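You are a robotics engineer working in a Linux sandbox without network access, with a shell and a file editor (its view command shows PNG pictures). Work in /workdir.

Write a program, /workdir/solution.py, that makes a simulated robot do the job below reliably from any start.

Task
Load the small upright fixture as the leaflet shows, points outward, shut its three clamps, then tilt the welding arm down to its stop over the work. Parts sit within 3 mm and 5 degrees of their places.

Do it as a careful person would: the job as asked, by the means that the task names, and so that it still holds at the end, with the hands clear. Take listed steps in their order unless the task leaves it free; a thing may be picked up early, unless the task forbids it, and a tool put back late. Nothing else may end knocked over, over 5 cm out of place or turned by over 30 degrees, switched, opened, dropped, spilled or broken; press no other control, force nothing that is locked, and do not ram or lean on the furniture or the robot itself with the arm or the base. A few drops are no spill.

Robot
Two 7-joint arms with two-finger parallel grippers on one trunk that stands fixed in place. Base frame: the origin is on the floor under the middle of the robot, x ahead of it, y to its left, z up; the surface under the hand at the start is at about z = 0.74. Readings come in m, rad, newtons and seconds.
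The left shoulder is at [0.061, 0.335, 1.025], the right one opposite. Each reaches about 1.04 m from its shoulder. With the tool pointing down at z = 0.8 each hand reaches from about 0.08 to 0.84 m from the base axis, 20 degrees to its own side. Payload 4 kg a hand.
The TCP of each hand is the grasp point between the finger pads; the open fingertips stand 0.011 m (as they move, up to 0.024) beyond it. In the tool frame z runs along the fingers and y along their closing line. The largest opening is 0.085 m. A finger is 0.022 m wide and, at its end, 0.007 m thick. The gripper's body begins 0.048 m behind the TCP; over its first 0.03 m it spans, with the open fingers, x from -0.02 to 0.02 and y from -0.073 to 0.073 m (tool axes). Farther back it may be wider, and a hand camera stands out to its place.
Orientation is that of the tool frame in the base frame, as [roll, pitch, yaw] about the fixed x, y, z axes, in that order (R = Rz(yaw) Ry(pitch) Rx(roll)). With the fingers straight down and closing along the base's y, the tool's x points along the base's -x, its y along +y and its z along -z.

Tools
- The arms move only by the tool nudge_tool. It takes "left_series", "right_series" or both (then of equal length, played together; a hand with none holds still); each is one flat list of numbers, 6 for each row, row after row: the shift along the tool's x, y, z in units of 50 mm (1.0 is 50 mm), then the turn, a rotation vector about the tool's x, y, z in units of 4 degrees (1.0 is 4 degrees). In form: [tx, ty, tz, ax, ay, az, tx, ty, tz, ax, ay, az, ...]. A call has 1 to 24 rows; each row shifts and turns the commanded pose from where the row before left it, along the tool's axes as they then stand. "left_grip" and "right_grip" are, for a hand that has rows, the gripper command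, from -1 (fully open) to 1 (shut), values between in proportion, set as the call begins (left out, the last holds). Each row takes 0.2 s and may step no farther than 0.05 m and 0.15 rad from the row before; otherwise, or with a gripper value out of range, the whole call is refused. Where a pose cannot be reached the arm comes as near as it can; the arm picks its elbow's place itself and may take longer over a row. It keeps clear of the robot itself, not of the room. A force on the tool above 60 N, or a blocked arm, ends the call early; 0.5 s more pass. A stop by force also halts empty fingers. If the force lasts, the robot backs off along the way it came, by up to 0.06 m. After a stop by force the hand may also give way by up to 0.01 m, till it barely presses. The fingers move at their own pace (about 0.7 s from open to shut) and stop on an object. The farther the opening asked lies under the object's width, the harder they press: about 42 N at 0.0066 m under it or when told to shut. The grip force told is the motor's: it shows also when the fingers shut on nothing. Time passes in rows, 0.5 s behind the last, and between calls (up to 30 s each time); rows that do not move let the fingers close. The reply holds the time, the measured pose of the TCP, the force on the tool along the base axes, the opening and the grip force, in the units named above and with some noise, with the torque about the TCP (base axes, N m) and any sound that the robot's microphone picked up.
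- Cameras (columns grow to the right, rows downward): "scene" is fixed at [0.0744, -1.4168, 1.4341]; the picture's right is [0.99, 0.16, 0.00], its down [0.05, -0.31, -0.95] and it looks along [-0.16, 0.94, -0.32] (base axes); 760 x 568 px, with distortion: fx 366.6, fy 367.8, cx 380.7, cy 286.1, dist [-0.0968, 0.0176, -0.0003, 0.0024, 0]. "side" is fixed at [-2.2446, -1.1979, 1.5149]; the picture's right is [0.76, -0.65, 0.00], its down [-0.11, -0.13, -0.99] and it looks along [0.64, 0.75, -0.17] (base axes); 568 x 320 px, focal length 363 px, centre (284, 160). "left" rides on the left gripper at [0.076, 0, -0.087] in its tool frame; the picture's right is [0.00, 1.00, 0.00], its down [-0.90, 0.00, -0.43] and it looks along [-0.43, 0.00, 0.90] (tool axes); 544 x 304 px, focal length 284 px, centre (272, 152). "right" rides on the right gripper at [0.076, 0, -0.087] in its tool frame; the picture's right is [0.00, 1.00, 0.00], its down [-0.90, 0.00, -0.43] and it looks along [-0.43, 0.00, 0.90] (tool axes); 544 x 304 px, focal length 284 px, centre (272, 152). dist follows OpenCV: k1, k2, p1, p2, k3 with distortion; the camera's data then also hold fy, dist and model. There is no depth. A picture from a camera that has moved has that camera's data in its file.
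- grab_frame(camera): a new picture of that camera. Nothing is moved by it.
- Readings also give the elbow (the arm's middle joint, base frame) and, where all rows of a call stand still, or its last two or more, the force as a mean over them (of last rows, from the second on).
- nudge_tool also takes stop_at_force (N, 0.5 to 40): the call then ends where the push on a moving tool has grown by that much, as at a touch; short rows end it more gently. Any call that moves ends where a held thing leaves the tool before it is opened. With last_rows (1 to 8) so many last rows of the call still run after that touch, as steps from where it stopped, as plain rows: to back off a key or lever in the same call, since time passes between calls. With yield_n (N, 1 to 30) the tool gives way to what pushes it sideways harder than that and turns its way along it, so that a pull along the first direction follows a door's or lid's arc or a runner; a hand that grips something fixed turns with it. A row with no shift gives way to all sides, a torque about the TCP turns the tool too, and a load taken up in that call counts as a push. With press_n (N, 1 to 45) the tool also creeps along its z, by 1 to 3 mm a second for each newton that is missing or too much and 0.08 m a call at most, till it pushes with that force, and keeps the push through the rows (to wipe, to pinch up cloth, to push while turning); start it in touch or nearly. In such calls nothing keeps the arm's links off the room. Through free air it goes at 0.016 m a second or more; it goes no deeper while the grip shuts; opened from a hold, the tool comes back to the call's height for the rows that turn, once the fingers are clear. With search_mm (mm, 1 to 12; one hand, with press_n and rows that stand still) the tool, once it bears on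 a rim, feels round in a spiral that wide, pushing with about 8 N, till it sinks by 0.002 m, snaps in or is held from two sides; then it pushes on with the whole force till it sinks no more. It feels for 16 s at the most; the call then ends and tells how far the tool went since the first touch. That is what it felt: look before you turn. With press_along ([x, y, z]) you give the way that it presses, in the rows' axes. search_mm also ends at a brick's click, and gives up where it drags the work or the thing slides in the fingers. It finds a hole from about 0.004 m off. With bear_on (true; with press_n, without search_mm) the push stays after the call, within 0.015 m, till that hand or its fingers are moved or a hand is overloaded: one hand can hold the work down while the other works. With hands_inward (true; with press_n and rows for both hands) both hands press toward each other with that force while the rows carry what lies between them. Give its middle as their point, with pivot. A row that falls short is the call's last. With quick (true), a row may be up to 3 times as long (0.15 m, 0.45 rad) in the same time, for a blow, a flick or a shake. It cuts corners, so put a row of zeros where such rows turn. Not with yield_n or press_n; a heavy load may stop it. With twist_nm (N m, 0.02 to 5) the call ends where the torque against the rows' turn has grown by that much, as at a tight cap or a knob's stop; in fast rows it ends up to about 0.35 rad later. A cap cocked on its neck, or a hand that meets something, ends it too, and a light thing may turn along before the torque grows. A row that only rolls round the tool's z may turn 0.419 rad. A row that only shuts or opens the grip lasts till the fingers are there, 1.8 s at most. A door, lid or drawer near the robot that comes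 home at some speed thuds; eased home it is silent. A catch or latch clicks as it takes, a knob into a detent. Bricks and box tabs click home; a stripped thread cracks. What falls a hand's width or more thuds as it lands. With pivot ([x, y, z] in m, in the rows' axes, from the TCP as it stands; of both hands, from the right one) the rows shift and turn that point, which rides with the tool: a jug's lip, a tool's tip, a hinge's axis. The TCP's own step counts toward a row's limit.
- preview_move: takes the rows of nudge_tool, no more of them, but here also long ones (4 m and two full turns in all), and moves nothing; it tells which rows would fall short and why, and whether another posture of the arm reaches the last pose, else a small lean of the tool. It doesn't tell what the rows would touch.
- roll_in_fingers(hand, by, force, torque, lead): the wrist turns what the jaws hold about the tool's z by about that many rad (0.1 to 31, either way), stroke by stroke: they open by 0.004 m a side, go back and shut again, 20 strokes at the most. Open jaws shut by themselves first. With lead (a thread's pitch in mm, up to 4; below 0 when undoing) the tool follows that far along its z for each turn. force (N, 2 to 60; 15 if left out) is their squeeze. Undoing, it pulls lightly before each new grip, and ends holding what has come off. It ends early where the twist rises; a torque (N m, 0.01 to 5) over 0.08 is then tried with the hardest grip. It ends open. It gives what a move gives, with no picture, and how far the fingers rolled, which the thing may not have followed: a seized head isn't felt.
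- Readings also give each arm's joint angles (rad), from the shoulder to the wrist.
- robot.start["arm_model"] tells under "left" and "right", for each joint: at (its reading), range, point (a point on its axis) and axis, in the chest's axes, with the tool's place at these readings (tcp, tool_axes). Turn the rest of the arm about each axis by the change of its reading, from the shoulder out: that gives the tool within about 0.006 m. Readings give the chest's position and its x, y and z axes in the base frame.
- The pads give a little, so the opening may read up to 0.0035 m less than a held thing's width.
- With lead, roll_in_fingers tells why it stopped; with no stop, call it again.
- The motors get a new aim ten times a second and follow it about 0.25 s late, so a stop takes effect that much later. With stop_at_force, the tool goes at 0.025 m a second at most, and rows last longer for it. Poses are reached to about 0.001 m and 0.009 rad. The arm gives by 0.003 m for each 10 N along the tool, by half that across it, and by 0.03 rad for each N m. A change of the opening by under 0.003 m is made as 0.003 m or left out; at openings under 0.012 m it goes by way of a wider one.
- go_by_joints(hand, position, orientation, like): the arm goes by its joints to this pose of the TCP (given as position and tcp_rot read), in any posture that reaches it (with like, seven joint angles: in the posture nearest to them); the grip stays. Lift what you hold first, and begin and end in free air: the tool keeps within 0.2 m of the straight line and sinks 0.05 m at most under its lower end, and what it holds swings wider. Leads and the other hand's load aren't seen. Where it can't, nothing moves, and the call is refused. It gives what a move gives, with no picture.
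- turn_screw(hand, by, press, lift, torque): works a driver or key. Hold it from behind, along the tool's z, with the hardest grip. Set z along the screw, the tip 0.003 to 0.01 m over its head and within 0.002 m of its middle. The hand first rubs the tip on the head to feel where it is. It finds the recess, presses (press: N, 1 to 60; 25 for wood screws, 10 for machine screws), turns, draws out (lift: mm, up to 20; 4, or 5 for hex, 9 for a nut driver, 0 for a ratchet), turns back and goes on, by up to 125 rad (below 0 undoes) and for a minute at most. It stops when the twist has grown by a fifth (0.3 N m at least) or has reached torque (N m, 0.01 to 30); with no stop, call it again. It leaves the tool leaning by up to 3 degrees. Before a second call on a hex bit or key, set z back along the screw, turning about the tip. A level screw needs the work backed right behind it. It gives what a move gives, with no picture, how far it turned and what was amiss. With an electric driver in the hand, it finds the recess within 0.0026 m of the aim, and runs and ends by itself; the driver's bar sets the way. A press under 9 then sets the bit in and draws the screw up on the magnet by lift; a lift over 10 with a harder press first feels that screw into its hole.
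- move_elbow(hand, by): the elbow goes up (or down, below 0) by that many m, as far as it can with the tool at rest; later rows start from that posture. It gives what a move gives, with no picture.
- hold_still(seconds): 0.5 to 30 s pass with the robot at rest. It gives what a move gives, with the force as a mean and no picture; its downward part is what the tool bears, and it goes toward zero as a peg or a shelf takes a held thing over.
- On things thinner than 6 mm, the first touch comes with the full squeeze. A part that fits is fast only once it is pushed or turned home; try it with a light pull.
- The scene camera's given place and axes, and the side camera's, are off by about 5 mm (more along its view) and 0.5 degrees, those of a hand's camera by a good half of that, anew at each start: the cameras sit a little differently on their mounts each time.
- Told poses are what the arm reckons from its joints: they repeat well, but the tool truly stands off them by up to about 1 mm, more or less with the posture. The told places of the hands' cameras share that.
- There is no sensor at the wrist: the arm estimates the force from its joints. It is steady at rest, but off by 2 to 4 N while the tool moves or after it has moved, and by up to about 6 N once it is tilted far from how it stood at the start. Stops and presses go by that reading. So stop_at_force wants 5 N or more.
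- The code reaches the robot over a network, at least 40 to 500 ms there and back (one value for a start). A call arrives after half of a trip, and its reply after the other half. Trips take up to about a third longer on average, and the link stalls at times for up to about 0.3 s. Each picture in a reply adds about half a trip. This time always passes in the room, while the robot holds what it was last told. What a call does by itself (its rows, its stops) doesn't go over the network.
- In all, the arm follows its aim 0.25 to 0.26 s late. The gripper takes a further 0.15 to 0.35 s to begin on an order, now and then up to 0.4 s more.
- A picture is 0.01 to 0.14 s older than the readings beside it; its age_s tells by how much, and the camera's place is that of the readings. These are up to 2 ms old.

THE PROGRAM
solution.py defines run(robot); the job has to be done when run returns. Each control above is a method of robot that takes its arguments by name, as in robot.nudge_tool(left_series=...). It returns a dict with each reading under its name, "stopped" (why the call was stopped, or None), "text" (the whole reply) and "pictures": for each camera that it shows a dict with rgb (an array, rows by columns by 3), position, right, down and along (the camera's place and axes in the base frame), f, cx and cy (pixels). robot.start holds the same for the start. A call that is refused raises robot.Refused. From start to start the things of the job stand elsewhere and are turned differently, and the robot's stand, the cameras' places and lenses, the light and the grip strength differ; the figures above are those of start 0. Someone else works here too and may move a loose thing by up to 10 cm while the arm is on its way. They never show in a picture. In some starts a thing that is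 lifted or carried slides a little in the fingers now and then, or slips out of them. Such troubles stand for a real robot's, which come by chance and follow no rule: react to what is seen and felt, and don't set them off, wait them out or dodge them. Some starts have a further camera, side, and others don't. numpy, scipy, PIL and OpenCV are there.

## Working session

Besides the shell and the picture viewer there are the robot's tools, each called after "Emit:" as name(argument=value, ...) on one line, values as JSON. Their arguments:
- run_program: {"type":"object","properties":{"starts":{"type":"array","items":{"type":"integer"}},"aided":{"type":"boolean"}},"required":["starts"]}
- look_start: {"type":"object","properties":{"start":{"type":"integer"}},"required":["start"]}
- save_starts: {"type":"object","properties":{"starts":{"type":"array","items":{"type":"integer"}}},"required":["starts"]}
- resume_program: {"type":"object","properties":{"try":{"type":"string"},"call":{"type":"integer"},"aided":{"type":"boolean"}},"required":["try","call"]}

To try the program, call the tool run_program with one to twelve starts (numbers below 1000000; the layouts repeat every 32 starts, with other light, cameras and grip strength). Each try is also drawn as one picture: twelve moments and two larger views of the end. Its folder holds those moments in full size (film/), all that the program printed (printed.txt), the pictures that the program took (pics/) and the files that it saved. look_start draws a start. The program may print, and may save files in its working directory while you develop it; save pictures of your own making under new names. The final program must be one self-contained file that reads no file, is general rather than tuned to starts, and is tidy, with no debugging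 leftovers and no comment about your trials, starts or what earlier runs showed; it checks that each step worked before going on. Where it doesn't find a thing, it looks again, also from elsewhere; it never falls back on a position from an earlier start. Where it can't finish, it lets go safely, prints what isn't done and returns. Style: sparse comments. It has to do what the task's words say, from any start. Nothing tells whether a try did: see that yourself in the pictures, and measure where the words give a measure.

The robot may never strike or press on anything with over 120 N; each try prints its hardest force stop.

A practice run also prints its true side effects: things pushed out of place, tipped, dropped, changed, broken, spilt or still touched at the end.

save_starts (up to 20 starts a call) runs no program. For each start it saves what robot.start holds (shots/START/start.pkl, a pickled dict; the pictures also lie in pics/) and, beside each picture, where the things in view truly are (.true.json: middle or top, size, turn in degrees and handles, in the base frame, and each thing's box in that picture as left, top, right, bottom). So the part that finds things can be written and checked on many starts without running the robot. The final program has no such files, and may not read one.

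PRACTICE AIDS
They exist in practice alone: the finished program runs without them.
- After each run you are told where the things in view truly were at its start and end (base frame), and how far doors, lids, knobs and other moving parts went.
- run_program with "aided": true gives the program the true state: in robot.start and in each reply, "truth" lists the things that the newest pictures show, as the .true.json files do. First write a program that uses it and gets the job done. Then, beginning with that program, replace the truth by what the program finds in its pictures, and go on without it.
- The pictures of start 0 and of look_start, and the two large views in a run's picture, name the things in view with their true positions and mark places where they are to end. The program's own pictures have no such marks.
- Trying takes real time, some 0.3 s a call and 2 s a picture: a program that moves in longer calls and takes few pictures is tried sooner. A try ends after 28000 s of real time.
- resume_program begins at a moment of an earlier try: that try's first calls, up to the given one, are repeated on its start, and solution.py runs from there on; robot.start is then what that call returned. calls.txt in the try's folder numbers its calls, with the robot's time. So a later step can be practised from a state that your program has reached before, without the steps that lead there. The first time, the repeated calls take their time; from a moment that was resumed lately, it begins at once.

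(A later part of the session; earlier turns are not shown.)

```bash
cd /workdir; cat dev/src/25_parts.py; cat dev/src/70_handle.py
```

```text
# ---------------------------------------------------------------- the parts

class Kind:
    """A part's shape, its symmetries, the ways it can rest on the bench and the ways to take hold of it.
    ways_round are turns of it that look much alike."""

    def __init__(self, name, width, solids, boxes, symmetries, rests, grasps, edges=None, ways_round=(np.eye(4),)):
        self.name, self.width, self.solids = name, width, [np.array(s, float) for s in solids]
        self.edges = np.concatenate([edges_of(s) for s in solids]) if edges is None else edges
        self.points = np.concatenate(self.solids)
        self.middle = (self.points.min(0) + self.points.max(0)) / 2
        self.boxes, self.symmetries, self.rests, self.ways_round = np.array(boxes), symmetries, rests, ways_round
        self.shades = self.boxes[:len(solids) * (len(solids) > 1)]
        self.grasps = [(cost, pose @ shift(z=-tip(width))) for cost, pose in grasps]

    def every_grasp(self, more=()):
        """The costs and the poses of its grasps, and some more, under each of its symmetries."""
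        costs, poses = zip(*[(cost, s @ pose) for s in self.symmetries for cost, pose in (*more, *self.grasps)])
        return np.array(costs), np.array(poses)


class Part:
    def __init__(self, kind, pose):
        self.kind, self.pose, self.slot, self.examined = kind, pose, None, False

    @property
    def middle(self):
        return carry(self.pose, self.kind.middle)

    @property
    def mitre_down(self):
        """An upright that lies so shows two square ends from above."""
        return self.kind is UPRIGHT and self.pose[2, 1] > 0.7

    def boxes(self):
        return self.pose @ self.kind.boxes

    def outline(self):
        """Points that a good picture of it takes in."""
        return carry(self.pose, np.unique(self.kind.points.round(-1), axis=0) * 0.9 + 0.1 * self.kind.middle)

    def viewing_distance(self):
        return 170 + 0.6 * np.ptp(self.outline(), axis=0).max()


def ways_of(kind, pose):
    """The poses that look much like this one, but for those that stand on the point."""
    return [pose @ way for way in kind.ways_round if (pose @ way)[2, 2] > -0.5]


def nearby(part, reach):
    """The poses of a part that is pushed up to so far and turned a little."""
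    offsets = np.arange(-reach, reach + 1, 2)
    places = part.middle * (1, 1, 0) + [(x, y, 0) for x in offsets for y in offsets]
    return strewn(shift(*-part.middle[:2]) @ part.pose, places, offsets[np.abs(offsets) < 9])


def propped(kind, place):
    """The poses of a part that lies about at a place with one side raised on something."""
    ways, step, tilts = ((0, 22, 45, 67), 90, (11, 22, 33, 44)) if kind is FOOT else ((0,), 180, (5, 10, 15, 20))
    places, yaws = Grid(-16, 17, -16, 17, 4).level(0).reshape(-1, 3), np.add.outer(range(0, 360, step), (-6, 0, 6))
    poses = [turn(z=-way) @ turn(y=tilt) @ turn(z=way) @ rest for way in ways for tilt in tilts for rest in kind.rests]
    return place @ np.concatenate([strewn(shift(z=-carry(pose, kind.points)[:, 2].min()) @ pose, places, yaws.ravel())
                                   for pose in poses])


def strewn(pose, places, yaws):
    poses = np.tile([turn(z=yaw) @ pose for yaw in yaws], (len(places), 1, 1, 1))
    poses[..., :3, 3] += places[:, None]
    return poses.reshape(-1, 4, 4)


def square(half, z):
    return [(a * half, b * half, z) for a in (-1, 1) for b in (-1, 1)]


def tube(half, bore, low, high, slope, placed=np.eye(4)):
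    """The corners and the edges of a square tube with rounded corners whose upper end is cut at a slope."""
    def at(x, y, upper):
        return carry(placed, (x, y, high + slope * y if upper else low))

    sides = [turn(z=a)[:2, :2] for a in (0, 90, 180, 270, 0)]
    solid = [at(*side @ (half, y * half), upper) for side in sides[:4] for y in (-0.81, 0.81) for upper in (0, 1)]
    edges = [edges_of(solid)]
    edges[0][:, 4, 2] = np.where(norm(edges[0][:, 0] - edges[0][:, 1], axis=1) > 50, 1.2, 0.25)
    for side, y in itertools.product(sides[:4], (-0.85, 0.85)):
        border = [at(*side @ (half - 0.2, y * half), upper) for upper in (0, 1)]
        edges.append(line_edges(border, placed[:3, :2] @ side[:, 0], 1.2))
    for upper, normal in enumerate(((0, 0, -1), (0, -slope, 1))):
        edges.append(line_edges([at(*side @ (bore, bore), upper) for side in sides], placed[:3, :3] @ normal, 0.25))
    return solid, np.concatenate(edges)


def corner_rise(lean):
    """How far the middle of a leaning fingertip stands above its lowest corner."""
    return 11 * abs(np.sin(np.radians(lean)))


def foot_kind():
    grasps = [(max(-lean, 2.5 * lean) / 100 + 2 * (lean < -50),
               shift(lean / 8, 0, 6.8 + corner_rise(lean)) @ turn(y=-lean) @ DOWN)
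              for lean in (-64, -56, -50, -45, -40, -32, -22, -11, 0, 11, 22)]
    return Kind('foot', 18.4, [square(25, 0) + square(25, 5), square(9.2, 5) + square(9.2, 18.7) + square(7, 22)],
                [box(-25, 25, -25, 25, 0, 5), box(-9.2, 9.2, -9.2, 9.2, 5, 22)],
                [turn(z=a) for a in (0, 90, 180, 270)], [np.eye(4)], grasps)


def upright_kind():
    solid, edges = tube(12.5, 9.3, 0, 171.3, 1)
    grasps = [(abs(lean) / 60, turn(z=a) @ shift(lean / 8 - 6, 0, 138) @ turn(y=-lean) @ DOWN)
              for a in (0, 180) for lean in (0, 12, 24)]
    for a, lean, z, flip in itertools.product((0, 90, 180, 270), (50, 62, 75, 90, 108, 126),
                                              (55, 80, 105, 130, 146), (0, 180)):
        grasps.append((abs(z - 105) / 60 + abs(lean - 62) / 80 + flip / 600, turn(z=a)
                       @ shift(10 - corner_rise(90 - lean), 0, z) @ turn(y=-lean) @ DOWN @ turn(z=flip)))
    ways_round = [about((0, 0, 86), turn(x=b)) @ turn(z=a) for a in (0, 180, 90, 270) for b in (0, 180)]
    lying = [shift(-86, 0, 12.5) @ turn(y=90) @ way for way in ways_round]
    boxes = [box(-12.5, 12.5, y, 12.5, low, high) for y, low, high in ((-12.5, 0, 160), (-5, 160, 173), (4, 173, 185))]
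    return Kind('upright', 25, [solid], boxes, [np.eye(4)], lying, grasps, edges, ways_round)


def cross_kind():
    solid, edges = tube(10, 7.7, -62, 62, 0, turn(x=90))
    grasps = [(abs(y) / 100 + abs(lean) / 60 + (z > -5) * 0.2,
               shift(0, y, z + corner_rise(lean)) @ turn(x=lean) @ turn(z=90) @ DOWN)
              for y in (-50, -40, -32, -24, 0, 24, 36, 50) for lean in (-30, -22, -15, -8, 0, 8, 15, 22, 30)
              for z in (-7.5, -2)]
    return Kind('cross tube', 20, [solid], [box(-10, 10, -62, 62, -10, 10)],
                [turn(y=a) @ turn(z=b) for a in (0, 90, 180, 270) for b in (0, 180)],
                [shift(z=10) @ turn(z=90)], grasps, edges)


FOOT, UPRIGHT, CROSS = foot_kind(), upright_kind(), cross_kind()
NEEDED = {FOOT: 2, UPRIGHT: 2, CROSS: 1}


def dangles(kind, hold):
    """Whether it is an upright held by its top. That topples if it drops clear of the fingers."""
    return kind is UPRIGHT and hold[2, 2] < -0.8

# ---------------------------------------------------------------- moving parts

@dataclass(eq=False)
class Place:
    """Where a part is to stand. It comes in by one of the ways, each a list of offsets, and is let go at one of
    the releases; both come with a cost. A place without a name is a spot on the bench."""
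    name: str
    kind: Kind
    pose: np.ndarray
    ways: list
    releases: list
    slack: float = 30.  # how far above its release a part may bear on something
    play: float = 3.  # how far from its pose along x it may stand before it is clamped
    skew: float = 6.  # how far it may seem turned from its pose
    spread: float = 14.  # how far the fingers open
    lean: float = 95.  # how far the hand may lean from the vertical
    tries: tuple = ((0, 0), (0, 0), (0, 1.3), (0, -1.3), (1.3, 0), (-1.3, 0))  # offsets at which it is lowered in turn
    part: Part = None

    def fault(self, pose):
        """The distance and the angle by which a part is off this place."""
        offset = carry(pose, self.kind.middle) - carry(self.pose, self.kind.middle)
        return offset, min(apart(pose @ s, self.pose)[1] for s in self.kind.symmetries)

    def take(self, part):
        self.part, part.slot = part, self

    def holds(self, pose):
        offset, angle = self.fault(pose)
        return (np.abs(offset) < (self.play, 4, 3)).all() and angle < self.skew


def fixture_slots():
    feet, uprights = [], []
    for name, side in (('right', -1), ('left', 1)):
        nest = shift(0, side * NEST_Y, NEST_Z)
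        slanted = [about(nest[:3, 3], turn(y=angle)) for angle in (20, 12)]
        ways = [(0, [shift(-65, side * 9, 18), shift(-2, side * 2.5, 8)]),
                (0.8, [shift(-60, side * 3, 22), shift(0, side, 9)]),
                (0.6, [shift(-75, side * 6, 20) @ slanted[0], shift(-25, side * 3, 9), shift(-2, side * 2, 8)]),
                (1.4, [shift(-85, side * 3, 12) @ slanted[1], shift(-55, side, 6), shift(0, side, 6)])]
        feet.append(Place(name + ' foot', FOOT, nest, ways, [(0, nest)], slack=1.9, spread=8))
        pose = shift(z=5) @ nest @ turn(z=90 - 90 * side)
        ways = [(0, [shift(x, side * 1.5, z) for x, z in ((-70, 1), (-58, 30), (-1.5, 30))])]
        releases = [(0, shift(-0.9, side * 0.7) @ pose)]
        tries = (0, 0), (-1.5, 0), (-3, 0), (0, 0), (-1, 1.3), (-1, -1.3), (1.5, 0)
        uprights.append(Place(name + ' upright', UPRIGHT, pose, ways, releases, slack=6, play=5, skew=12, lean=32,
                              tries=tries))
    # The hand only fits between the uprights leaning toward the robot, so the tube is set down on its near edge.
    releases = [(lean / 40 + abs(x + 7) / 10, shift(x, 0, 79) @ about((-8, 0, -8), turn(y=-lean)))
                for lean in (0, 6, 10, 14, 18, 22) for x in (-3, -5, -7, -9)]
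    ways = [(0, [shift(z=155), shift(z=132)])]
    shelf = Place('cross tube', CROSS, shift(-1.6, 0, 79), ways, releases, slack=3, play=11, spread=6, lean=45)
    return [*feet, *uprights, shelf]


class Transfer(namedtuple('Transfer', 'arm grasp pick place release way route', defaults=[()])):
    """A part's move: the grasp in its frame, the tool's pose at the pick, and where and by which way it is let go."""

    @property
    def path(self):
        return [offset @ self.release @ self.grasp for offset in (*self.way, np.eye(4))]

    @property
    def approach(self):
        return [backed(self.pick, CLEAR), self.pick, shift(z=LIFT) @ self.pick]


LIFT = 15
Station = namedtuple('Station', 'place release way')


class Planner(Watch):
    """Chooses arms, grasps and spots on the bench that take a part to its slot, and the routes between them."""

    def __init__(self, robot):
        super().__init__(robot)
        self.failures = []

    def cramp(self, part, tools, steps, width, least):
        """The cost of the hand's nearness to other things over the steps(tools); infinite under the least clearance."""
        hand, obstacles, gap = hand_boxes(round(width)), self.obstacles([part])[:-1], np.full(len(tools), 12.)
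        for poses in steps(tools):
            live = np.flatnonzero(gap > least)
            for batch in np.array_split(live, 1 + len(live) // 1000) if len(live) else ():
                boxes = poses[batch, None] @ hand
                fingers, body = lowest(boxes[:, :10]), lowest(boxes[:, 10:])
                gap[batch] = np.min([gap[batch], gaps(boxes, obstacles, 12), 12 * (fingers > 1), body - 8], 0)
        return np.where(gap > least, 3 / np.maximum(gap, least), np.inf)

    def stretch(self, tools, lean):
        """A first guess at the cost of some tool poses, for each arm."""
        span = np.stack([arm.chain.span(inv(arm.base) @ tools) for arm in self.arms_in_use], -1)
        cost = np.maximum(0, 320 - span) / 60 + np.maximum(0, span - 660) / 80
        for k, arm in enumerate(self.arms_in_use):
            cost[..., k] += 0.2 * arm.parked + self.misgiving(arm, tools)
        able = (span > 258) & (span < 725) & (-tools[..., 2, 2, None] > np.cos(np.radians(lean)))
        return np.where(able, cost, np.inf)

    def misgiving(self, arm, tools):
        """The extra cost of poses near which something has failed before."""
        return sum(1.5 * (norm((tools - pose) * (60, 60, 60, 1), axis=(-2, -1)) < 20)
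                   for other, pose in self.failures if other is arm)

    def picks(self, part, poses, grasps):
        """The costs, by pose, grasp and arm, of taking hold of a part."""
        def steps(tools):
            return tools, backed(tools, CLEAR / 2), backed(tools, CLEAR), shift(z=LIFT) @ tools

        tools = poses[:, None] @ grasps
        costs = self.stretch(tools, 68 if part.kind is FOOT else 53)
        able = np.isfinite(costs).any(2)
        costs[able] += self.cramp(part, tools[able], steps, part.kind.width + 14, 1.2)[:, None]
        return costs

    def stance(self, part, grasps):
        """The pose in which a part is best taken hold of, and the costs of that.
        Fingers that close askew swivel a foot, and roll a lying tube onto an edge."""
        kind, poses = part.kind, [part.pose]
        axis = part.pose[:3, np.ptp(kind.points, axis=0).argmax()]
        if kind is FOOT:
            poses += [part.pose @ turn(z=angle) for angle in (-6, 6, -12, 12, -18, 18, -25, 25)]
        elif abs(axis[2]) < 0.3:
            poses += [shift(z=kind.width / 11) @ about(part.middle, turn(*angle * axis)) @ part.pose
                      for angle in (-12, 12)]
        costs = self.picks(part, np.array(poses), grasps)
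        costs[1:] += 1.6 + np.arange(len(poses) - 1)[:, None, None] // 2 / 3
        best = costs.min((1, 2)).argmin()
        return poses[best], costs[best]

    def puts(self, part, place, grasps):
        """A place's stations and the costs, by station, grasp and arm, of putting a part there and drawing back."""
        more, releases = map(np.array, zip(*place.releases))
        tools = releases[:, None] @ grasps
        reach = self.stretch(tools, place.lean) + more[:, None, None]
        able, stations, costs = np.isfinite(reach).any(2), [], []
        for cost, way in place.ways:
            offsets = dense([offset @ place.pose for offset in way] + [place.pose], 15, 5)[::-1] @ inv(place.pose)
            stations += [Station(place, release, way) for release in releases]
            costs.append(reach + cost)
            costs[-1][able] += self.cramp(part, tools[able], lambda t: (offset @ t for offset in offsets),
                                          part.kind.width + place.spread, 0.5)[:, None]
        return stations, np.concatenate(costs)

    def spots(self, part, goal):
        """The place made of free spots on the bench, on the way to a goal, at which a part can be set down."""
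        kind, free = part.kind, self.free.astype(np.uint8)
        for b in np.concatenate([self.things([part]), self.clutter]):
            corners = np.stack(BENCH_GRID.index(carry(b, CORNERS))[::-1], 1).astype(np.int32)
            cv2.fillConvexPoly(free, cv2.convexHull(corners), 0)
< truncated lines 291-328 >
... = [goal._replace(release=goal.release @ s) for s in inv(turns) for goal in goals]
        last = np.concatenate([last[:, np.add.outer(twin * count, range(count)).ravel()] for twin in twins])
        if direct := cheapest(grasps, first[None], goals, last, 30 if holder else 10):
            return direct
        some = np.unique(np.r_[some, np.argsort(last.min((0, 2)) + costs)[:30], np.argsort(costs)[:24]])
        spots, middle = self.puts(part, self.spots(part, slot.pose[:3, 3]), grasps[some])
        picks = self.picks(part, np.array([spot.release for spot in spots]), grasps[some]) + costs[some, None]
        return cheapest(grasps[some], np.r_[picks, first[None, some]], spots + goals, np.r_[middle, last[:, some]])

    def hemmed_in(self, slot):
        """The loose parts of other kinds that the hand could hardly get at once a slot is filled."""
        loose = [part for part in self.parts if not part.slot and part.kind is not slot.kind]
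        self.parts.append(Part(slot.kind, slot.pose))
        costs = [self.stance(part, part.kind.every_grasp()[1])[1].min() for part in loose]
        log('   hemmed', np.array(costs))  # DEV
        self.parts.pop()
        return [part for part, cost in zip(loose, costs) if cost > 1.8]

    def cheapest(self, part, pose, grasps, picks, stations, puts, bound=999):
        """The first transfer of the best chain, if that costs less than a bound. Spots come first both in picks and in
        stations; then follows the part's own pose in picks, and the goals in stations. Chains are tried out in the
        order of their guessed costs, and what one trial shows corrects the guesses for similar transfers."""
        start, releases = len(picks) - 1, np.array([station.release for station in stations])
        poses, nodes = np.r_[releases[:start], [pose]], np.r_[np.arange(start), np.full(len(stations) - start, -1)]
        ends = np.array([carry(station.way[0] @ station.release, part.kind.middle) for station in stations])
        ahead, edges = np.where(nodes < 0, 0, np.inf), []
        for sources, count in ((range(start), 12), (range(start), 12), ([start], 2000)):
            known = ahead.copy()
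            for k in sources:
                cosine = (releases[:, :3, :3] * poses[k, :3, :3]).sum((1, 2)) / 2 - 0.5
                turning = np.degrees(np.arccos(cosine.clip(-1, 1)))
                way = 3 + roundabout(ends, carry(poses[k], part.kind.middle)) / 350 + turning / 200
                guess = picks[k] + puts + way[:, None, None]
                for arm in range(picks.shape[2]):
                    total = (guess[..., arm] + known[:, None]).ravel()
                    best = np.argpartition(total, min(count, total.size - 1))[:count]
                    edges += [(k, *divmod(n, len(grasps)), arm, guess[..., arm].flat[n])
                              for n in best if np.isfinite(total[n])]
                    if k < start:
                        ahead[k] = min(ahead[k], total.min())
        if not edges:
            return None
        *indices, cost = np.unique(edges, axis=0).T
        source, station, grasp, arm = np.array(indices, int)
        target, stage, trials, effort = nodes[station], np.zeros(len(cost), int), {}, 0
        traits = [(tools[:, :3, [0, 2, 3]] * (1, 1.6, 1 / 130)).reshape(-1, 9)
                  for tools in (poses[source] @ grasps[grasp], releases[station] @ grasps[grasp])]
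        while effort < 700:
            doubted, to_go = cost + (2 - stage) * effort / 120, np.r_[np.full(start + 1, np.inf), 0]
            for _ in range(4):
                np.minimum.at(to_go, source, doubted + to_go[target])
            if to_go[start] > bound:
                break
            chain = []
            while not chain or target[chain[-1]] >= 0:
                onward = source == (target[chain[-1]] if chain else start)
                chain.append(np.where(onward, doubted + to_go[target], np.inf).argmin())
            e = min(chain[::-1], key=lambda e: stage[e])
            if stage[e] == 2:
                log('   chain', effort, [(trials[e].arm.name, trials[e].release[:3, 3].round(), cost[e].round(1)) for e in chain])  # DEV
                return trials[chain[0]]
            held = source[e] == start and self.arms_in_use[arm[e]].load is part
            if stage[e] == 0:
                trials[e] = Transfer(self.arms_in_use[arm[e]], grasps[grasp[e]], poses[source[e]] @ grasps[grasp[e]],
                                     *stations[station[e]])
                surprise, causes = self.try_postures(trials[e], held)
            else:
                trials[e], surprise = self.try_route(part, trials[e], held)
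                causes = (0, 1)
            log('   trial', stage[e], trials[e].arm.name, pp(trials[e].pick @ inv(DOWN)), pp(trials[e].path[-1] @ inv(DOWN)), cost[e].round(1), round(surprise, 1), causes)  # DEV
            likeness = np.exp(-sum(((traits[k] - traits[k][e]) ** 2).sum(1) for k in causes))
            likeness *= (arm == arm[e]) & (stage <= stage[e])
            cost = np.maximum(1, cost + likeness * min(surprise, 4) / 2)
            cost[e] += surprise - min(surprise, 4) / 2
            effort += 1 + stage[e] * (8 if surprise < np.inf else 24)
            stage[e] += 1
        return None

    def least_strain(self, arm, path, from_here=False):
        if from_here:
            return self.strain(arm, arm.joints[None], dense(path, 45, 10), self.surroundings(arm))[0][0]
        postures = self.postures(arm, path, planning=True)
        return postures[0][0] if postures else np.inf

    def try_postures(self, transfer, held):
        """How much more awkward than usual a transfer is for the arm, and at which of its ends."""
        arm, path = transfer.arm, transfer.path
        apiece = 0 if held else self.least_strain(arm, transfer.approach), self.least_strain(arm, path)
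        if max(apiece) == np.inf:
            return np.inf, [np.argmax(apiece)]
        lattice = Lattice(shift(z=30) @ transfer.pick, path[0], np.zeros(3), (0, 0, 1))
        in_one = (self.least_strain(arm, [transfer.pick, *lattice.sketch(turned), *path], held) + k
                  for k, turned in enumerate(lattice.turns))
        return next((total for total in in_one if total < 4 + max(apiece)), 4 + max(apiece)) - 0.7, (0, 1)

    def accessible(self, part, transfer):
        """Whether the open hand can come in from free air to a transfer's pick."""
        arm, lying = transfer.arm, transfer.pick @ inv(transfer.grasp) @ part.kind.boxes
        obstacles = np.r_[self.surroundings(arm, True, [part]), lying]
        return any(any(self.exits(arm, q, transfer.approach[0], obstacles, hand_boxes(part.kind.width + 14)))
                   for _, q in self.postures(arm, transfer.approach, planning=True)[:2])

    def try_route(self, part, transfer, held):
        """A transfer with its route, and how much worse than usual that is."""
        arm, start = transfer.arm, transfer.pick if held else transfer.approach[-1]
        q = [arm.joints] if held else [q for _, q in self.postures(arm, transfer.approach[::-1], planning=True)]
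        if not held and not self.accessible(part, transfer):
            return transfer, np.inf
        route = q and self.route(arm, np.array(q), start, transfer.path, part, inv(transfer.grasp), planning=True)
        if not route:
            return transfer, np.inf
        usual = 0.5 + roundabout(start[:3, 3], transfer.path[0][:3, 3]) / 200 + transfer.path[0][2, 3] / 120
        return transfer._replace(route=route.poses), (route.cost - usual) / 2


def squared(hold):
    """A part's pose in the hand once the pads have centred it and turned its nearest face to them."""
    axis = hold[:3, np.abs(hold[1, :3]).argmax()]
    spin = np.degrees(np.cross(axis * np.sign(axis[1]), (0, 1, 0)))
    hold = about(PADS, turn(*spin)) @ hold
    return shift(y=-hold[1, 3]) @ hold


class Handler(Planner):
    """Picks and places."""

    def pick(self, part, plan):
        """Takes hold of a part, unless it turns out to lie otherwise than the plan assumes."""
        arm, kind, reach = plan.arm, part.kind, inv(part.pose) @ plan.pick
        self.inspect(arm, part, plan.pick, [*plan.approach, *plan.route, *plan.path])
        distance, angle = apart(plan.pick, part.pose @ reach)
        if distance > 6 or angle > 5:
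            return
        arm.grip(kind.width + 14)
        self.travel(arm, plan._replace(pick=part.pose @ reach).approach, [*plan.route, *plan.path])
        self.tag = 'confirm ' + kind.name  # DEV
        if self.locate(part, [self.snap(arm)], 6, glimpse=True) < 0.7 and not part.examined:
            self.draw_back()
            return self.examine(part)
        lying, tool = part.pose, part.pose @ reach
        arm.go([backed(tool, 12)], step=5, touch=10)
        arm.go([backed(tool, 4)], step=3, touch=8, trim=True)
        arm.move([tool], step=2, touch=8, trim=True)
        if apart(arm.tool, tool)[0] > 3:
            raise Setback('the fingers met something')
        arm.grip(0)
        if abs(arm.width - kind.width + 1) > 3:
            raise Lost(part, 'was not between the fingers')
        arm.load, arm.hold, arm.down = part, squared(inv(arm.tool) @ tool @ inv(plan.grasp)), -arm.tool[2, :3]
        rest = arm.tool @ arm.hold
        arm.go([shift(z=LIFT) @ arm.tool], step=5, touch=20)
        self.check_hold(arm)
        slide, pivot = apart(inv(arm.hold) @ shift(*PADS), plan.grasp @ shift(*PADS))
        if slide > 7.5 or pivot > 9:
            self.lower(arm, rest)
            self.let_go(arm, lying, 14)
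            arm.go([backed(arm.tool, CLEAR)], step=5, touch=12)

    def lower(self, arm, release, slack=0.):
        """Lowers the load until it bears on something; returns how far above its release that is."""
        tool, height = release @ inv(arm.hold), arm.load.middle[2] - carry(release, arm.load.kind.middle)[2]
        arm.go([shift(z=height) @ tool], step=3, touch=10)
        stops = [z for z in (height - 4, height - 9, 12, 6) if 5 < z < height - 3]
        for z in sorted(stops, reverse=True) + [-3, -8, -14]:
            for _ in range(3):
                before = arm.tool[2, 3]
                trouble = arm.move([shift(z=z) @ tool], step=2 if before - tool[2, 3] < 45 else 4, touch=7, trim=True)
                arm.mind_load()
                height = arm.tool[2, 3] - tool[2, 3]
                if not trouble or height < slack or before - arm.tool[2, 3] < 0.7:
                    break
            if trouble:
                log('lowered to', round(height, 2))  # DEV
                return height
        arm.hold = inv(tool) @ shift(z=10) @ release
        raise Setback('nothing bears the part')

    @staticmethod
    def let_go(arm, release, spread):
        part, arm.load = arm.load, None
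        part.examined = False
        part.pose = shift(*(part.middle - carry(release, part.kind.middle))[:2]) @ release
        arm.grip(part.kind.width + spread)

    def drop_off(self):
        """Sets a load down right where it is."""
        for arm in self.arms:
            if part := arm.load:
                arm.move([shift(z=-5 - lowest(part.boxes())) @ arm.tool], step=3, touch=7)
                self.let_go(arm, part.pose, 14)
                raise Lost(part, 'had to be set down')

    def refitted(self, plan):
        """The plan for the hold as it now is, if the hand still fits."""
        arm, place = plan.arm, plan.place
        route = [arm.tool, *(pose @ inv(arm.hold @ plan.grasp) for pose in plan.route[1:])]
        plan = plan._replace(grasp=inv(arm.hold), route=route)
        same_way = replace(place, ways=[(0, plan.way)], releases=[(0, plan.release)])
        return plan if np.isfinite(self.puts(arm.load, same_way, plan.grasp[None])[1]).any() else None

    def passable(self, plan):
        """Whether the arm, as it now stands with its load, can go a plan's route and path."""
        arm = plan.arm
        gap = gaps(dense(plan.route, 10, 3)[:, None] @ arm.boxes(), self.surroundings(arm), 9)
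        clear = gap.min() > min(3, gap[0] - 1, gap[-1] - 1)
        return clear and self.least_strain(arm, [*plan.route, *plan.path], from_here=True) < np.inf

    def put(self, plan):
        """Brings the load to its place and lets go, unless it has slid so far that the plan no longer holds."""
        arm, place, part = plan.arm, plan.place, plan.arm.load
        self.drive(arm, plan.route)
        for k in range(len(plan.way)):
            if k:
                arm.go([plan.path[k]], step=5, touch=10)
            if 0 < k < len(plan.way) - 1 and arm.dangling:
                continue
            self.check_hold(arm)
            if (plan := self.refitted(plan)) is None:
                return
            if apart(arm.tool, plan.path[k])[0] > 2:
                arm.go([plan.path[k]], step=4, touch=10)
        for x, y in place.tries:
            height = self.lower(arm, shift(x, y) @ plan.release, place.slack * bool(place.name))
            if height < place.slack:
                break
            if not place.name:  # it bears on the bench, so it has slid that far
                arm.hold = inv(arm.tool) @ shift(z=-height) @ part.pose
            arm.go([shift(z=12) @ arm.tool], step=4)
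            self.check_hold(arm)
            if self.refitted(plan) is None:
                self.failures.append((arm, plan.path[-1]))
                return
        else:
            arm.go([plan.way[-1] @ plan.release @ inv(arm.hold)], step=5, touch=15)
            raise Setback(f'the {part.kind.name} does not go home')
        self.let_go(arm, plan.release, place.spread)
        if place.name:
            place.take(part)
        arm.go([offset @ arm.tool for offset in plan.way[::-1]], step=5, touch=12)
        if place.name:
            self.settle(arm, place)

    def settle(self, arm, slot):
        """Checks how a part stands in its slot after it was let go."""
        self.tag = 'settle ' + slot.kind.name  # DEV
        slot.part.pose = shift(*(slot.part.middle - carry(slot.pose, slot.kind.middle))[:2]) @ slot.pose
        self.check_slot(slot, [self.snap(arm)], glimpse=True)

    def sits(self, slot, views, glimpse=False):
        """Whether a slot's part sits right. If the views leave a doubt, a closer look from two sides decides."""
        part, expected = slot.part, slot.part.pose
        with suppress(Lost):
            self.locate(part, views, 4, tilt=1, shade=0.7, glimpse=glimpse)
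            log('slot', slot.name, *slot.fault(part.pose))  # DEV
            if slot.holds(part.pose):
                return True
        part.pose = expected
        self.examine(part)
        log('slot again', slot.name, *slot.fault(part.pose))  # DEV
        return slot.holds(part.pose)

    def check_slot(self, slot, views, glimpse=False):
        if not self.sits(slot, views, glimpse):
            slot.part.slot = slot.part = None
            raise Setback(f'the {slot.name} does not sit right')
```

```bash
cd /workdir; sed -n 140,200p dev/src/70_handle.py; cat dev/src/80_job.py
```

```text
            costs.append(reach + cost)
            costs[-1][able] += self.cramp(part, tools[able], lambda t: (offset @ t for offset in offsets),
                                          part.kind.width + place.spread, 0.5)[:, None]
        return stations, np.concatenate(costs)

    def spots(self, part, goal):
        """The place made of free spots on the bench, on the way to a goal, at which a part can be set down."""
        kind, free = part.kind, self.free.astype(np.uint8)
        for b in np.concatenate([self.things([part]), self.clutter]):
            corners = np.stack(BENCH_GRID.index(carry(b, CORNERS))[::-1], 1).astype(np.int32)
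            cv2.fillConvexPoly(free, cv2.convexHull(corners), 0)
        room, points = cv2.distanceTransform(free, cv2.DIST_L2, 3) * BENCH_GRID.cell, BENCH_GRID.points[::8, ::8]
        cost = np.maximum(0, 85 - room[::8, ::8]) / 40 + np.maximum(0, 135 - brink(points)) / 120
        order = cost + (roundabout(points, part.middle) + roundabout(points, goal - (100, 0, 0))) / 500
        order[(room[::8, ::8] < 36) | (points[..., 0] > 190)] = np.inf
        rests = [max((rest @ s for rest in kind.rests for s in kind.symmetries),
                     key=lambda r: r[2, :3] @ part.pose[2, :3])]
        releases = []
        for _ in range(16):
            k = np.unravel_index(order.argmin(), order.shape)
            if np.isfinite(order[k]):
                poses = (shift(*points[k]) @ turn(z=yaw) @ rest for yaw in range(0, 360, 30)
                         for rest in rests + [np.eye(4)] * (kind is UPRIGHT))
                topple = np.maximum(0, 110 - brink(points[k])) / 40
                releases += [(cost[k] + topple * (kind is UPRIGHT and pose[2, 2] > 0.9), pose) for pose in poses
                             if room[BENCH_GRID.index(carry(pose, kind.points))].min() > 12]
            order[norm(points - points[k], axis=2) < 60] = np.inf
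        if not releases:
            raise NoWay('no free spot on the bench')
        return Place('', kind, np.eye(4), [(0, [shift(z=38)])], releases)

    def plan(self, part, slot):
        """The first transfer on a part's way to its slot, with regrips if need be. Without a slot it is set aside."""
        kind, holder = part.kind, next((arm for arm in self.arms if arm.load is part), None)
        costs, grasps = kind.every_grasp([(np.inf, inv(holder.hold))] if holder else [])
        if holder:
            pose, first = part.pose, np.full((len(grasps), len(self.arms_in_use)), np.inf)
            first[0, self.arms_in_use.index(holder)] = 0
        else:
            pose, first = self.stance(part, grasps)
            first += costs[:, None]
        some, cheapest = np.argsort(first.min(1))[:1 if holder else 20], partial(self.cheapest, part, pose)
        if not slot:
            aside = self.spots(part, part.middle)
            return cheapest(grasps[some], first[None, some], *self.puts(part, aside, grasps[some]))
        goals, last = self.puts(part, slot, grasps)
        turns, count = np.array(kind.symmetries), len(grasps) // len(kind.symmetries)
        twins = norm((inv(turns)[:, None] @ turns)[:, :, None] - turns, axis=(3, 4)).argmin(2)
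        goals = [goal._replace(release=goal.release @ s) for s in inv(turns) for goal in goals]
        last = np.concatenate([last[:, np.add.outer(twin * count, range(count)).ravel()] for twin in twins])
        if direct := cheapest(grasps, first[None], goals, last, 30 if holder else 10):
            return direct
        some = np.unique(np.r_[some, np.argsort(last.min((0, 2)) + costs)[:30], np.argsort(costs)[:24]])
        spots, middle = self.puts(part, self.spots(part, slot.pose[:3, 3]), grasps[some])
        picks = self.picks(part, np.array([spot.release for spot in spots]), grasps[some]) + costs[some, None]
        return cheapest(grasps[some], np.r_[picks, first[None, some]], spots + goals, np.r_[middle, last[:, some]])

    def hemmed_in(self, slot):
        """The loose parts of other kinds that the hand could hardly get at once a slot is filled."""
        loose = [part for part in self.parts if not part.slot and part.kind is not slot.kind]
        self.parts.append(Part(slot.kind, slot.pose))
# ---------------------------------------------------------------- the job

class Job(Handler):
    def __init__(self, robot):
        super().__init__(robot)
        self.slots, self.intent, self.lost = fixture_slots(), None, None
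        self.checked = self.clamped = False

    def next_transfer(self, slot):
        """The part to be moved for a slot's sake, and its transfer."""
        held = [arm.load for arm in self.arms if arm.load]
        loose = sorted((p for p in self.parts if p.kind is slot.kind and not p.slot),
                       key=lambda p: self.remoteness(p, slot))
        intent, self.intent = self.intent, None
        if held and intent and (plan := self.refitted(intent)) and self.passable(plan):
            return held[0], plan
        if held:
            wishes = [(held[0], slot)] * (held[0].kind is slot.kind) + [(held[0], None)]
        else:
            wishes = [(part, None) for part in self.hemmed_in(slot) if slot.kind is UPRIGHT]
            wishes += [(part, slot) for part in loose]
            wishes += [(other, None) for part in loose for other in self.parts
                       if other is not part and not other.slot and gaps(other.boxes()[None], part.boxes(), 60)[0] < 50]
        for part, goal in wishes:
            if plan := self.plan(part, goal):
                return part, plan
        self.drop_off()
        for part in loose:
            self.examine(part)
        raise NoWay(f'no way to move the {slot.kind.name} on')

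    def fill(self, slot):
        """One step toward having a slot's part in it."""
        part, plan = self.next_transfer(slot)
        log('PUT' if plan.arm.load else 'PICK', slot.name, plan.arm.name, plan.place.name or None, 0, pp(plan.pick @ inv(DOWN)), pp(plan.release))  # DEV
        pose = plan.path[-1] if plan.arm.load else plan.pick
        try:
            if plan.arm.load:
                self.put(plan)
            else:
                self.pick(part, plan)
                self.intent = plan.arm.load and plan
        except Setback as setback:
            self.failures += [(plan.arm, pose)] * (4 if isinstance(setback, NoWay) else 1)
            raise

    @staticmethod
    def remoteness(part, slot):
        return norm(part.middle - slot.pose[:3, 3]) - 10 * part.middle[2]

    def overview(self):
        """Views of all the parts in the fixture from two sides."""
        self.tag = 'check'  # DEV
        points = np.concatenate([carry(slot.pose, [(-15, 0, 0), 2 * slot.kind.middle - (15, 0, 0)])
                                 for slot in self.slots])
        return [self.look_with_either(points, 330, heading=heading, elevation=42) for heading in (20, -20)]

    def check_loaded(self):
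        views, self.checked = self.overview(), True
        for slot in self.slots[:1:-1]:
            self.check_slot(slot, views)

    def check_clamped(self):
        for slot in self.slots[2:]:
            slot.part.pose, slot.play = slot.pose, 4
        views = self.overview()
        with suppress(Lost):
            self.clamped = all(self.sits(slot, views) for slot in self.slots[2:])
        if not self.clamped:
            raise Setback('a tube does not lie against its stop')

    def choose(self, paths, width, lever):
        """The roomiest and easiest of some (cost, path) for the hand at a lever, and the arm for it."""
        obstacles, best = self.obstacles([lever]), (np.inf, None, None)
        for cost, path in paths:
            gap = gaps(dense(path, 10, 5)[:, None] @ hand_boxes(width), obstacles, 15).min()
            for arm in self.arms_in_use if gap > 3 else ():
                total = cost + 6 / gap + 0.5 * arm.parked + self.misgiving(arm, path[0])
                if total < best[0]:
                    best = min(best, (total + self.least_strain(arm, path), arm, path), key=lambda option: option[0])
        if best[1] is None:
            raise NoWay(f'the {lever.name} is out of reach')
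        self.failures.append((best[1], best[2][0]))
        return best[1:]

    def shut(self, lever):
        """Pushes a clamp's grip round with the closed fingertips until it has snapped over and bears on its stop."""
        def tool(tips, lean, yaw):
            return shift(*tips) @ turn(y=-lean) @ turn(z=yaw) @ DOWN @ shift(z=-tip(0))

        angles, paths = np.arange(-10, 112, 10), []
        for lean in (0, 12, 24):
            if lever is self.clamps[2]:
                arc = [carry(lever.pose(a), (42, -15, 0)) for a in angles[1:]]
                paths += [(lean / 20, [tool(p, lean, yaw) for p in [arc[0] + (18, 0, 0), *arc, arc[-1] - (2, 0, 4)]])
                          for yaw in (90, -90)]
            else:
                arc = [carry(lever.pose(a), (46, -20, 0)) - (0, 0, 10) for a in angles]
                way = -np.sign(lever.hinge[1, 3])
                paths += [(abs(lean - 12) / 40 + abs(share - 0.7) + flip / 300,
                           [tool(p, lean, flip + way * share * (a + 10)) for p, a in zip(arc, angles)])
                          for share in (0.7, 0.45) for flip in (0, 180)]
        arm, path = self.choose([(cost, [backed(path[0], 45), *path]) for cost, path in paths], 0, lever)
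        self.travel(arm, path)
        self.tag = 'before ' + lever.name  # DEV
        self.snap(arm)
        arm.grip(0)
        arm.go(path[1:2], step=5, touch=10)
        if not arm.move(path[2:-3], step=4, touch=25):
            arm.move(path[-3:], step=2, touch=10)
        reached = min(range(len(path)), key=lambda k: apart(path[k], arm.tool)[0])
        lever.angle = min(lever.travel, 10 * reached)
        back = path[max(1, min(reached - 1, len(path) - 5))]
        arm.go([back, backed(back, 45)], step=8, touch=20)
        lever.angle = self.lever_angle(arm, lever)
        lever.home = lever.angle > lever.travel - 10

    def tilt(self, lever):
        """Leads the welding arm by its handle down to its stop."""
        def tool(angle, lean, share, yaw):
            return shift(*lever.grip(angle)) @ turn(y=-lean - share * angle) @ turn(z=yaw) @ DOWN @ shift(z=-8)

        angles = [lever.angle, *np.arange(lever.angle + 4, 48, 4), max(48, lever.angle), 58]
        paths = [(abs(share - 0.5) + abs(lean - 10) / 60 + yaw / 300, [tool(a, lean, share, yaw) for a in angles])
                 for lean in (-10, 0, 10, 22, 35) for share in (0.7, 0.5, 0.3) for yaw in (0, 180)]
        arm, path = self.choose([(cost, [backed(path[0], 55), *path]) for cost, path in paths], 50, lever)
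        self.travel(arm, path)
        arm.grip(50)
        self.tag = 'before ' + lever.name  # DEV
        self.snap(arm)
        arm.go(path[1:2], step=5, touch=10)
        arm.grip(0)
        gripped = 19 < arm.width < 30
        borne = gripped and (arm.move(path[2:-1], step=5, touch=20) or arm.move(path[-1:], step=2, touch=11))
        borne = borne and arm.width > 21
        x, y, _ = carry(inv(lever.hinge), carry(arm.tool, (0, 0, 8)))
        lever.angle = felt = math.degrees(math.atan2(y, x))
        arm.grip(50)
        arm.go([backed(arm.tool, 55)], step=8, touch=20)
        lever.angle = self.lever_angle(arm, lever)
        log('felt', felt)  # DEV
        lever.home = bool(borne) and felt > lever.travel - 2 and lever.angle > lever.travel - 4

    def to_do(self):
        """The steps that remain, in the leaflet's order."""
        steps = [(f'find the {self.lost.kind.name}', self.search)] if self.lost else []
        steps += [(f'load the {slot.name}', partial(self.fill, slot)) for slot in self.slots if not slot.part]
        steps += [('check the loaded parts', self.check_loaded)] * (not self.checked)
        steps += [(f'shut the {lever.name}', partial(self.shut, lever)) for lever in self.clamps if not lever.home]
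        steps += [('check the clamped parts', self.check_clamped)] * (not self.clamped)
        return steps + [('tilt the welding arm', partial(self.tilt, self.welder))] * (not self.welder.home)

    def forget(self, part):
        """Lets go of a part that has been moved or has fallen; till it is found the hands keep above it."""
        for arm in self.arms:
            if not arm.parked and arm.width < part.kind.width + 8:
                arm.grip(part.kind.width + 14)
        self.draw_back()
        self.parts.remove(part)
        if part.slot:
            part.slot.part = None
        self.lost, self.floor = part, FLOOR + np.ptp(part.kind.points[:, 2])

    def search(self):
        seats = [slot for slot in self.slots if slot.kind is self.lost.kind and not slot.part]
        self.find_again(self.lost, [self.lost.pose, *(slot.pose for slot in seats)])
        self.lost, self.floor, found = None, FLOOR, self.parts[-1]
        for slot in seats:
            if found.kind is not FOOT and slot.holds(found.pose):
                slot.take(found)

    def work(self):
        views = self.find_fixture()
        self.find_parts(views)
        self.map_bench(views)
        tries = Counter()
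        while self.to_do():
            name, step = self.to_do()[0]
            tries[name] += 1
            if tries[name] > (40 if name.startswith(('load', 'find')) else 4):
                return
            try:
                step()
            except Lost as lost:
                print(f'{name}: {lost}')
                log('SETBACK', lost)  # DEV
                self.forget(lost.part)
            except SETBACKS as setback:
                print(f'{name}: {setback}')
                log('SETBACK', setback, __import__('traceback').format_exc() * (not isinstance(setback, Setback)))  # DEV
                tries[name] += 3 * name.startswith(('load', 'find'))
                self.draw_back()

    def leave(self):
        """Sets down what is still held and takes both hands out of the way."""
        for arm in sorted(self.arms_in_use, key=lambda arm: arm.parked):
            for _ in range(3):
                with suppress(*SETBACKS):
                    if arm.load and (plan := self.plan(arm.load, None)):
                        self.put(plan)
            with suppress(*SETBACKS):
                self.drop_off()
            with suppress(*SETBACKS):
                self.draw_back()
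                self.park(arm)


def run(robot):
    job = Job(robot)
    try:
        job.work()
    except (Missing, *SETBACKS) as trouble:
        print(trouble)
        log('GIVING UP', trouble)  # DEV
    except Exception:  # DEV
        save_shots(robot)  # DEV
        raise  # DEV
    job.leave()
    left = [name for name, _ in job.to_do()]
    print(f"Not done: {', '.join(left)}." if left else 'The fixture is loaded and clamped, the welding arm is down.')
    save_shots(robot)  # DEV
```

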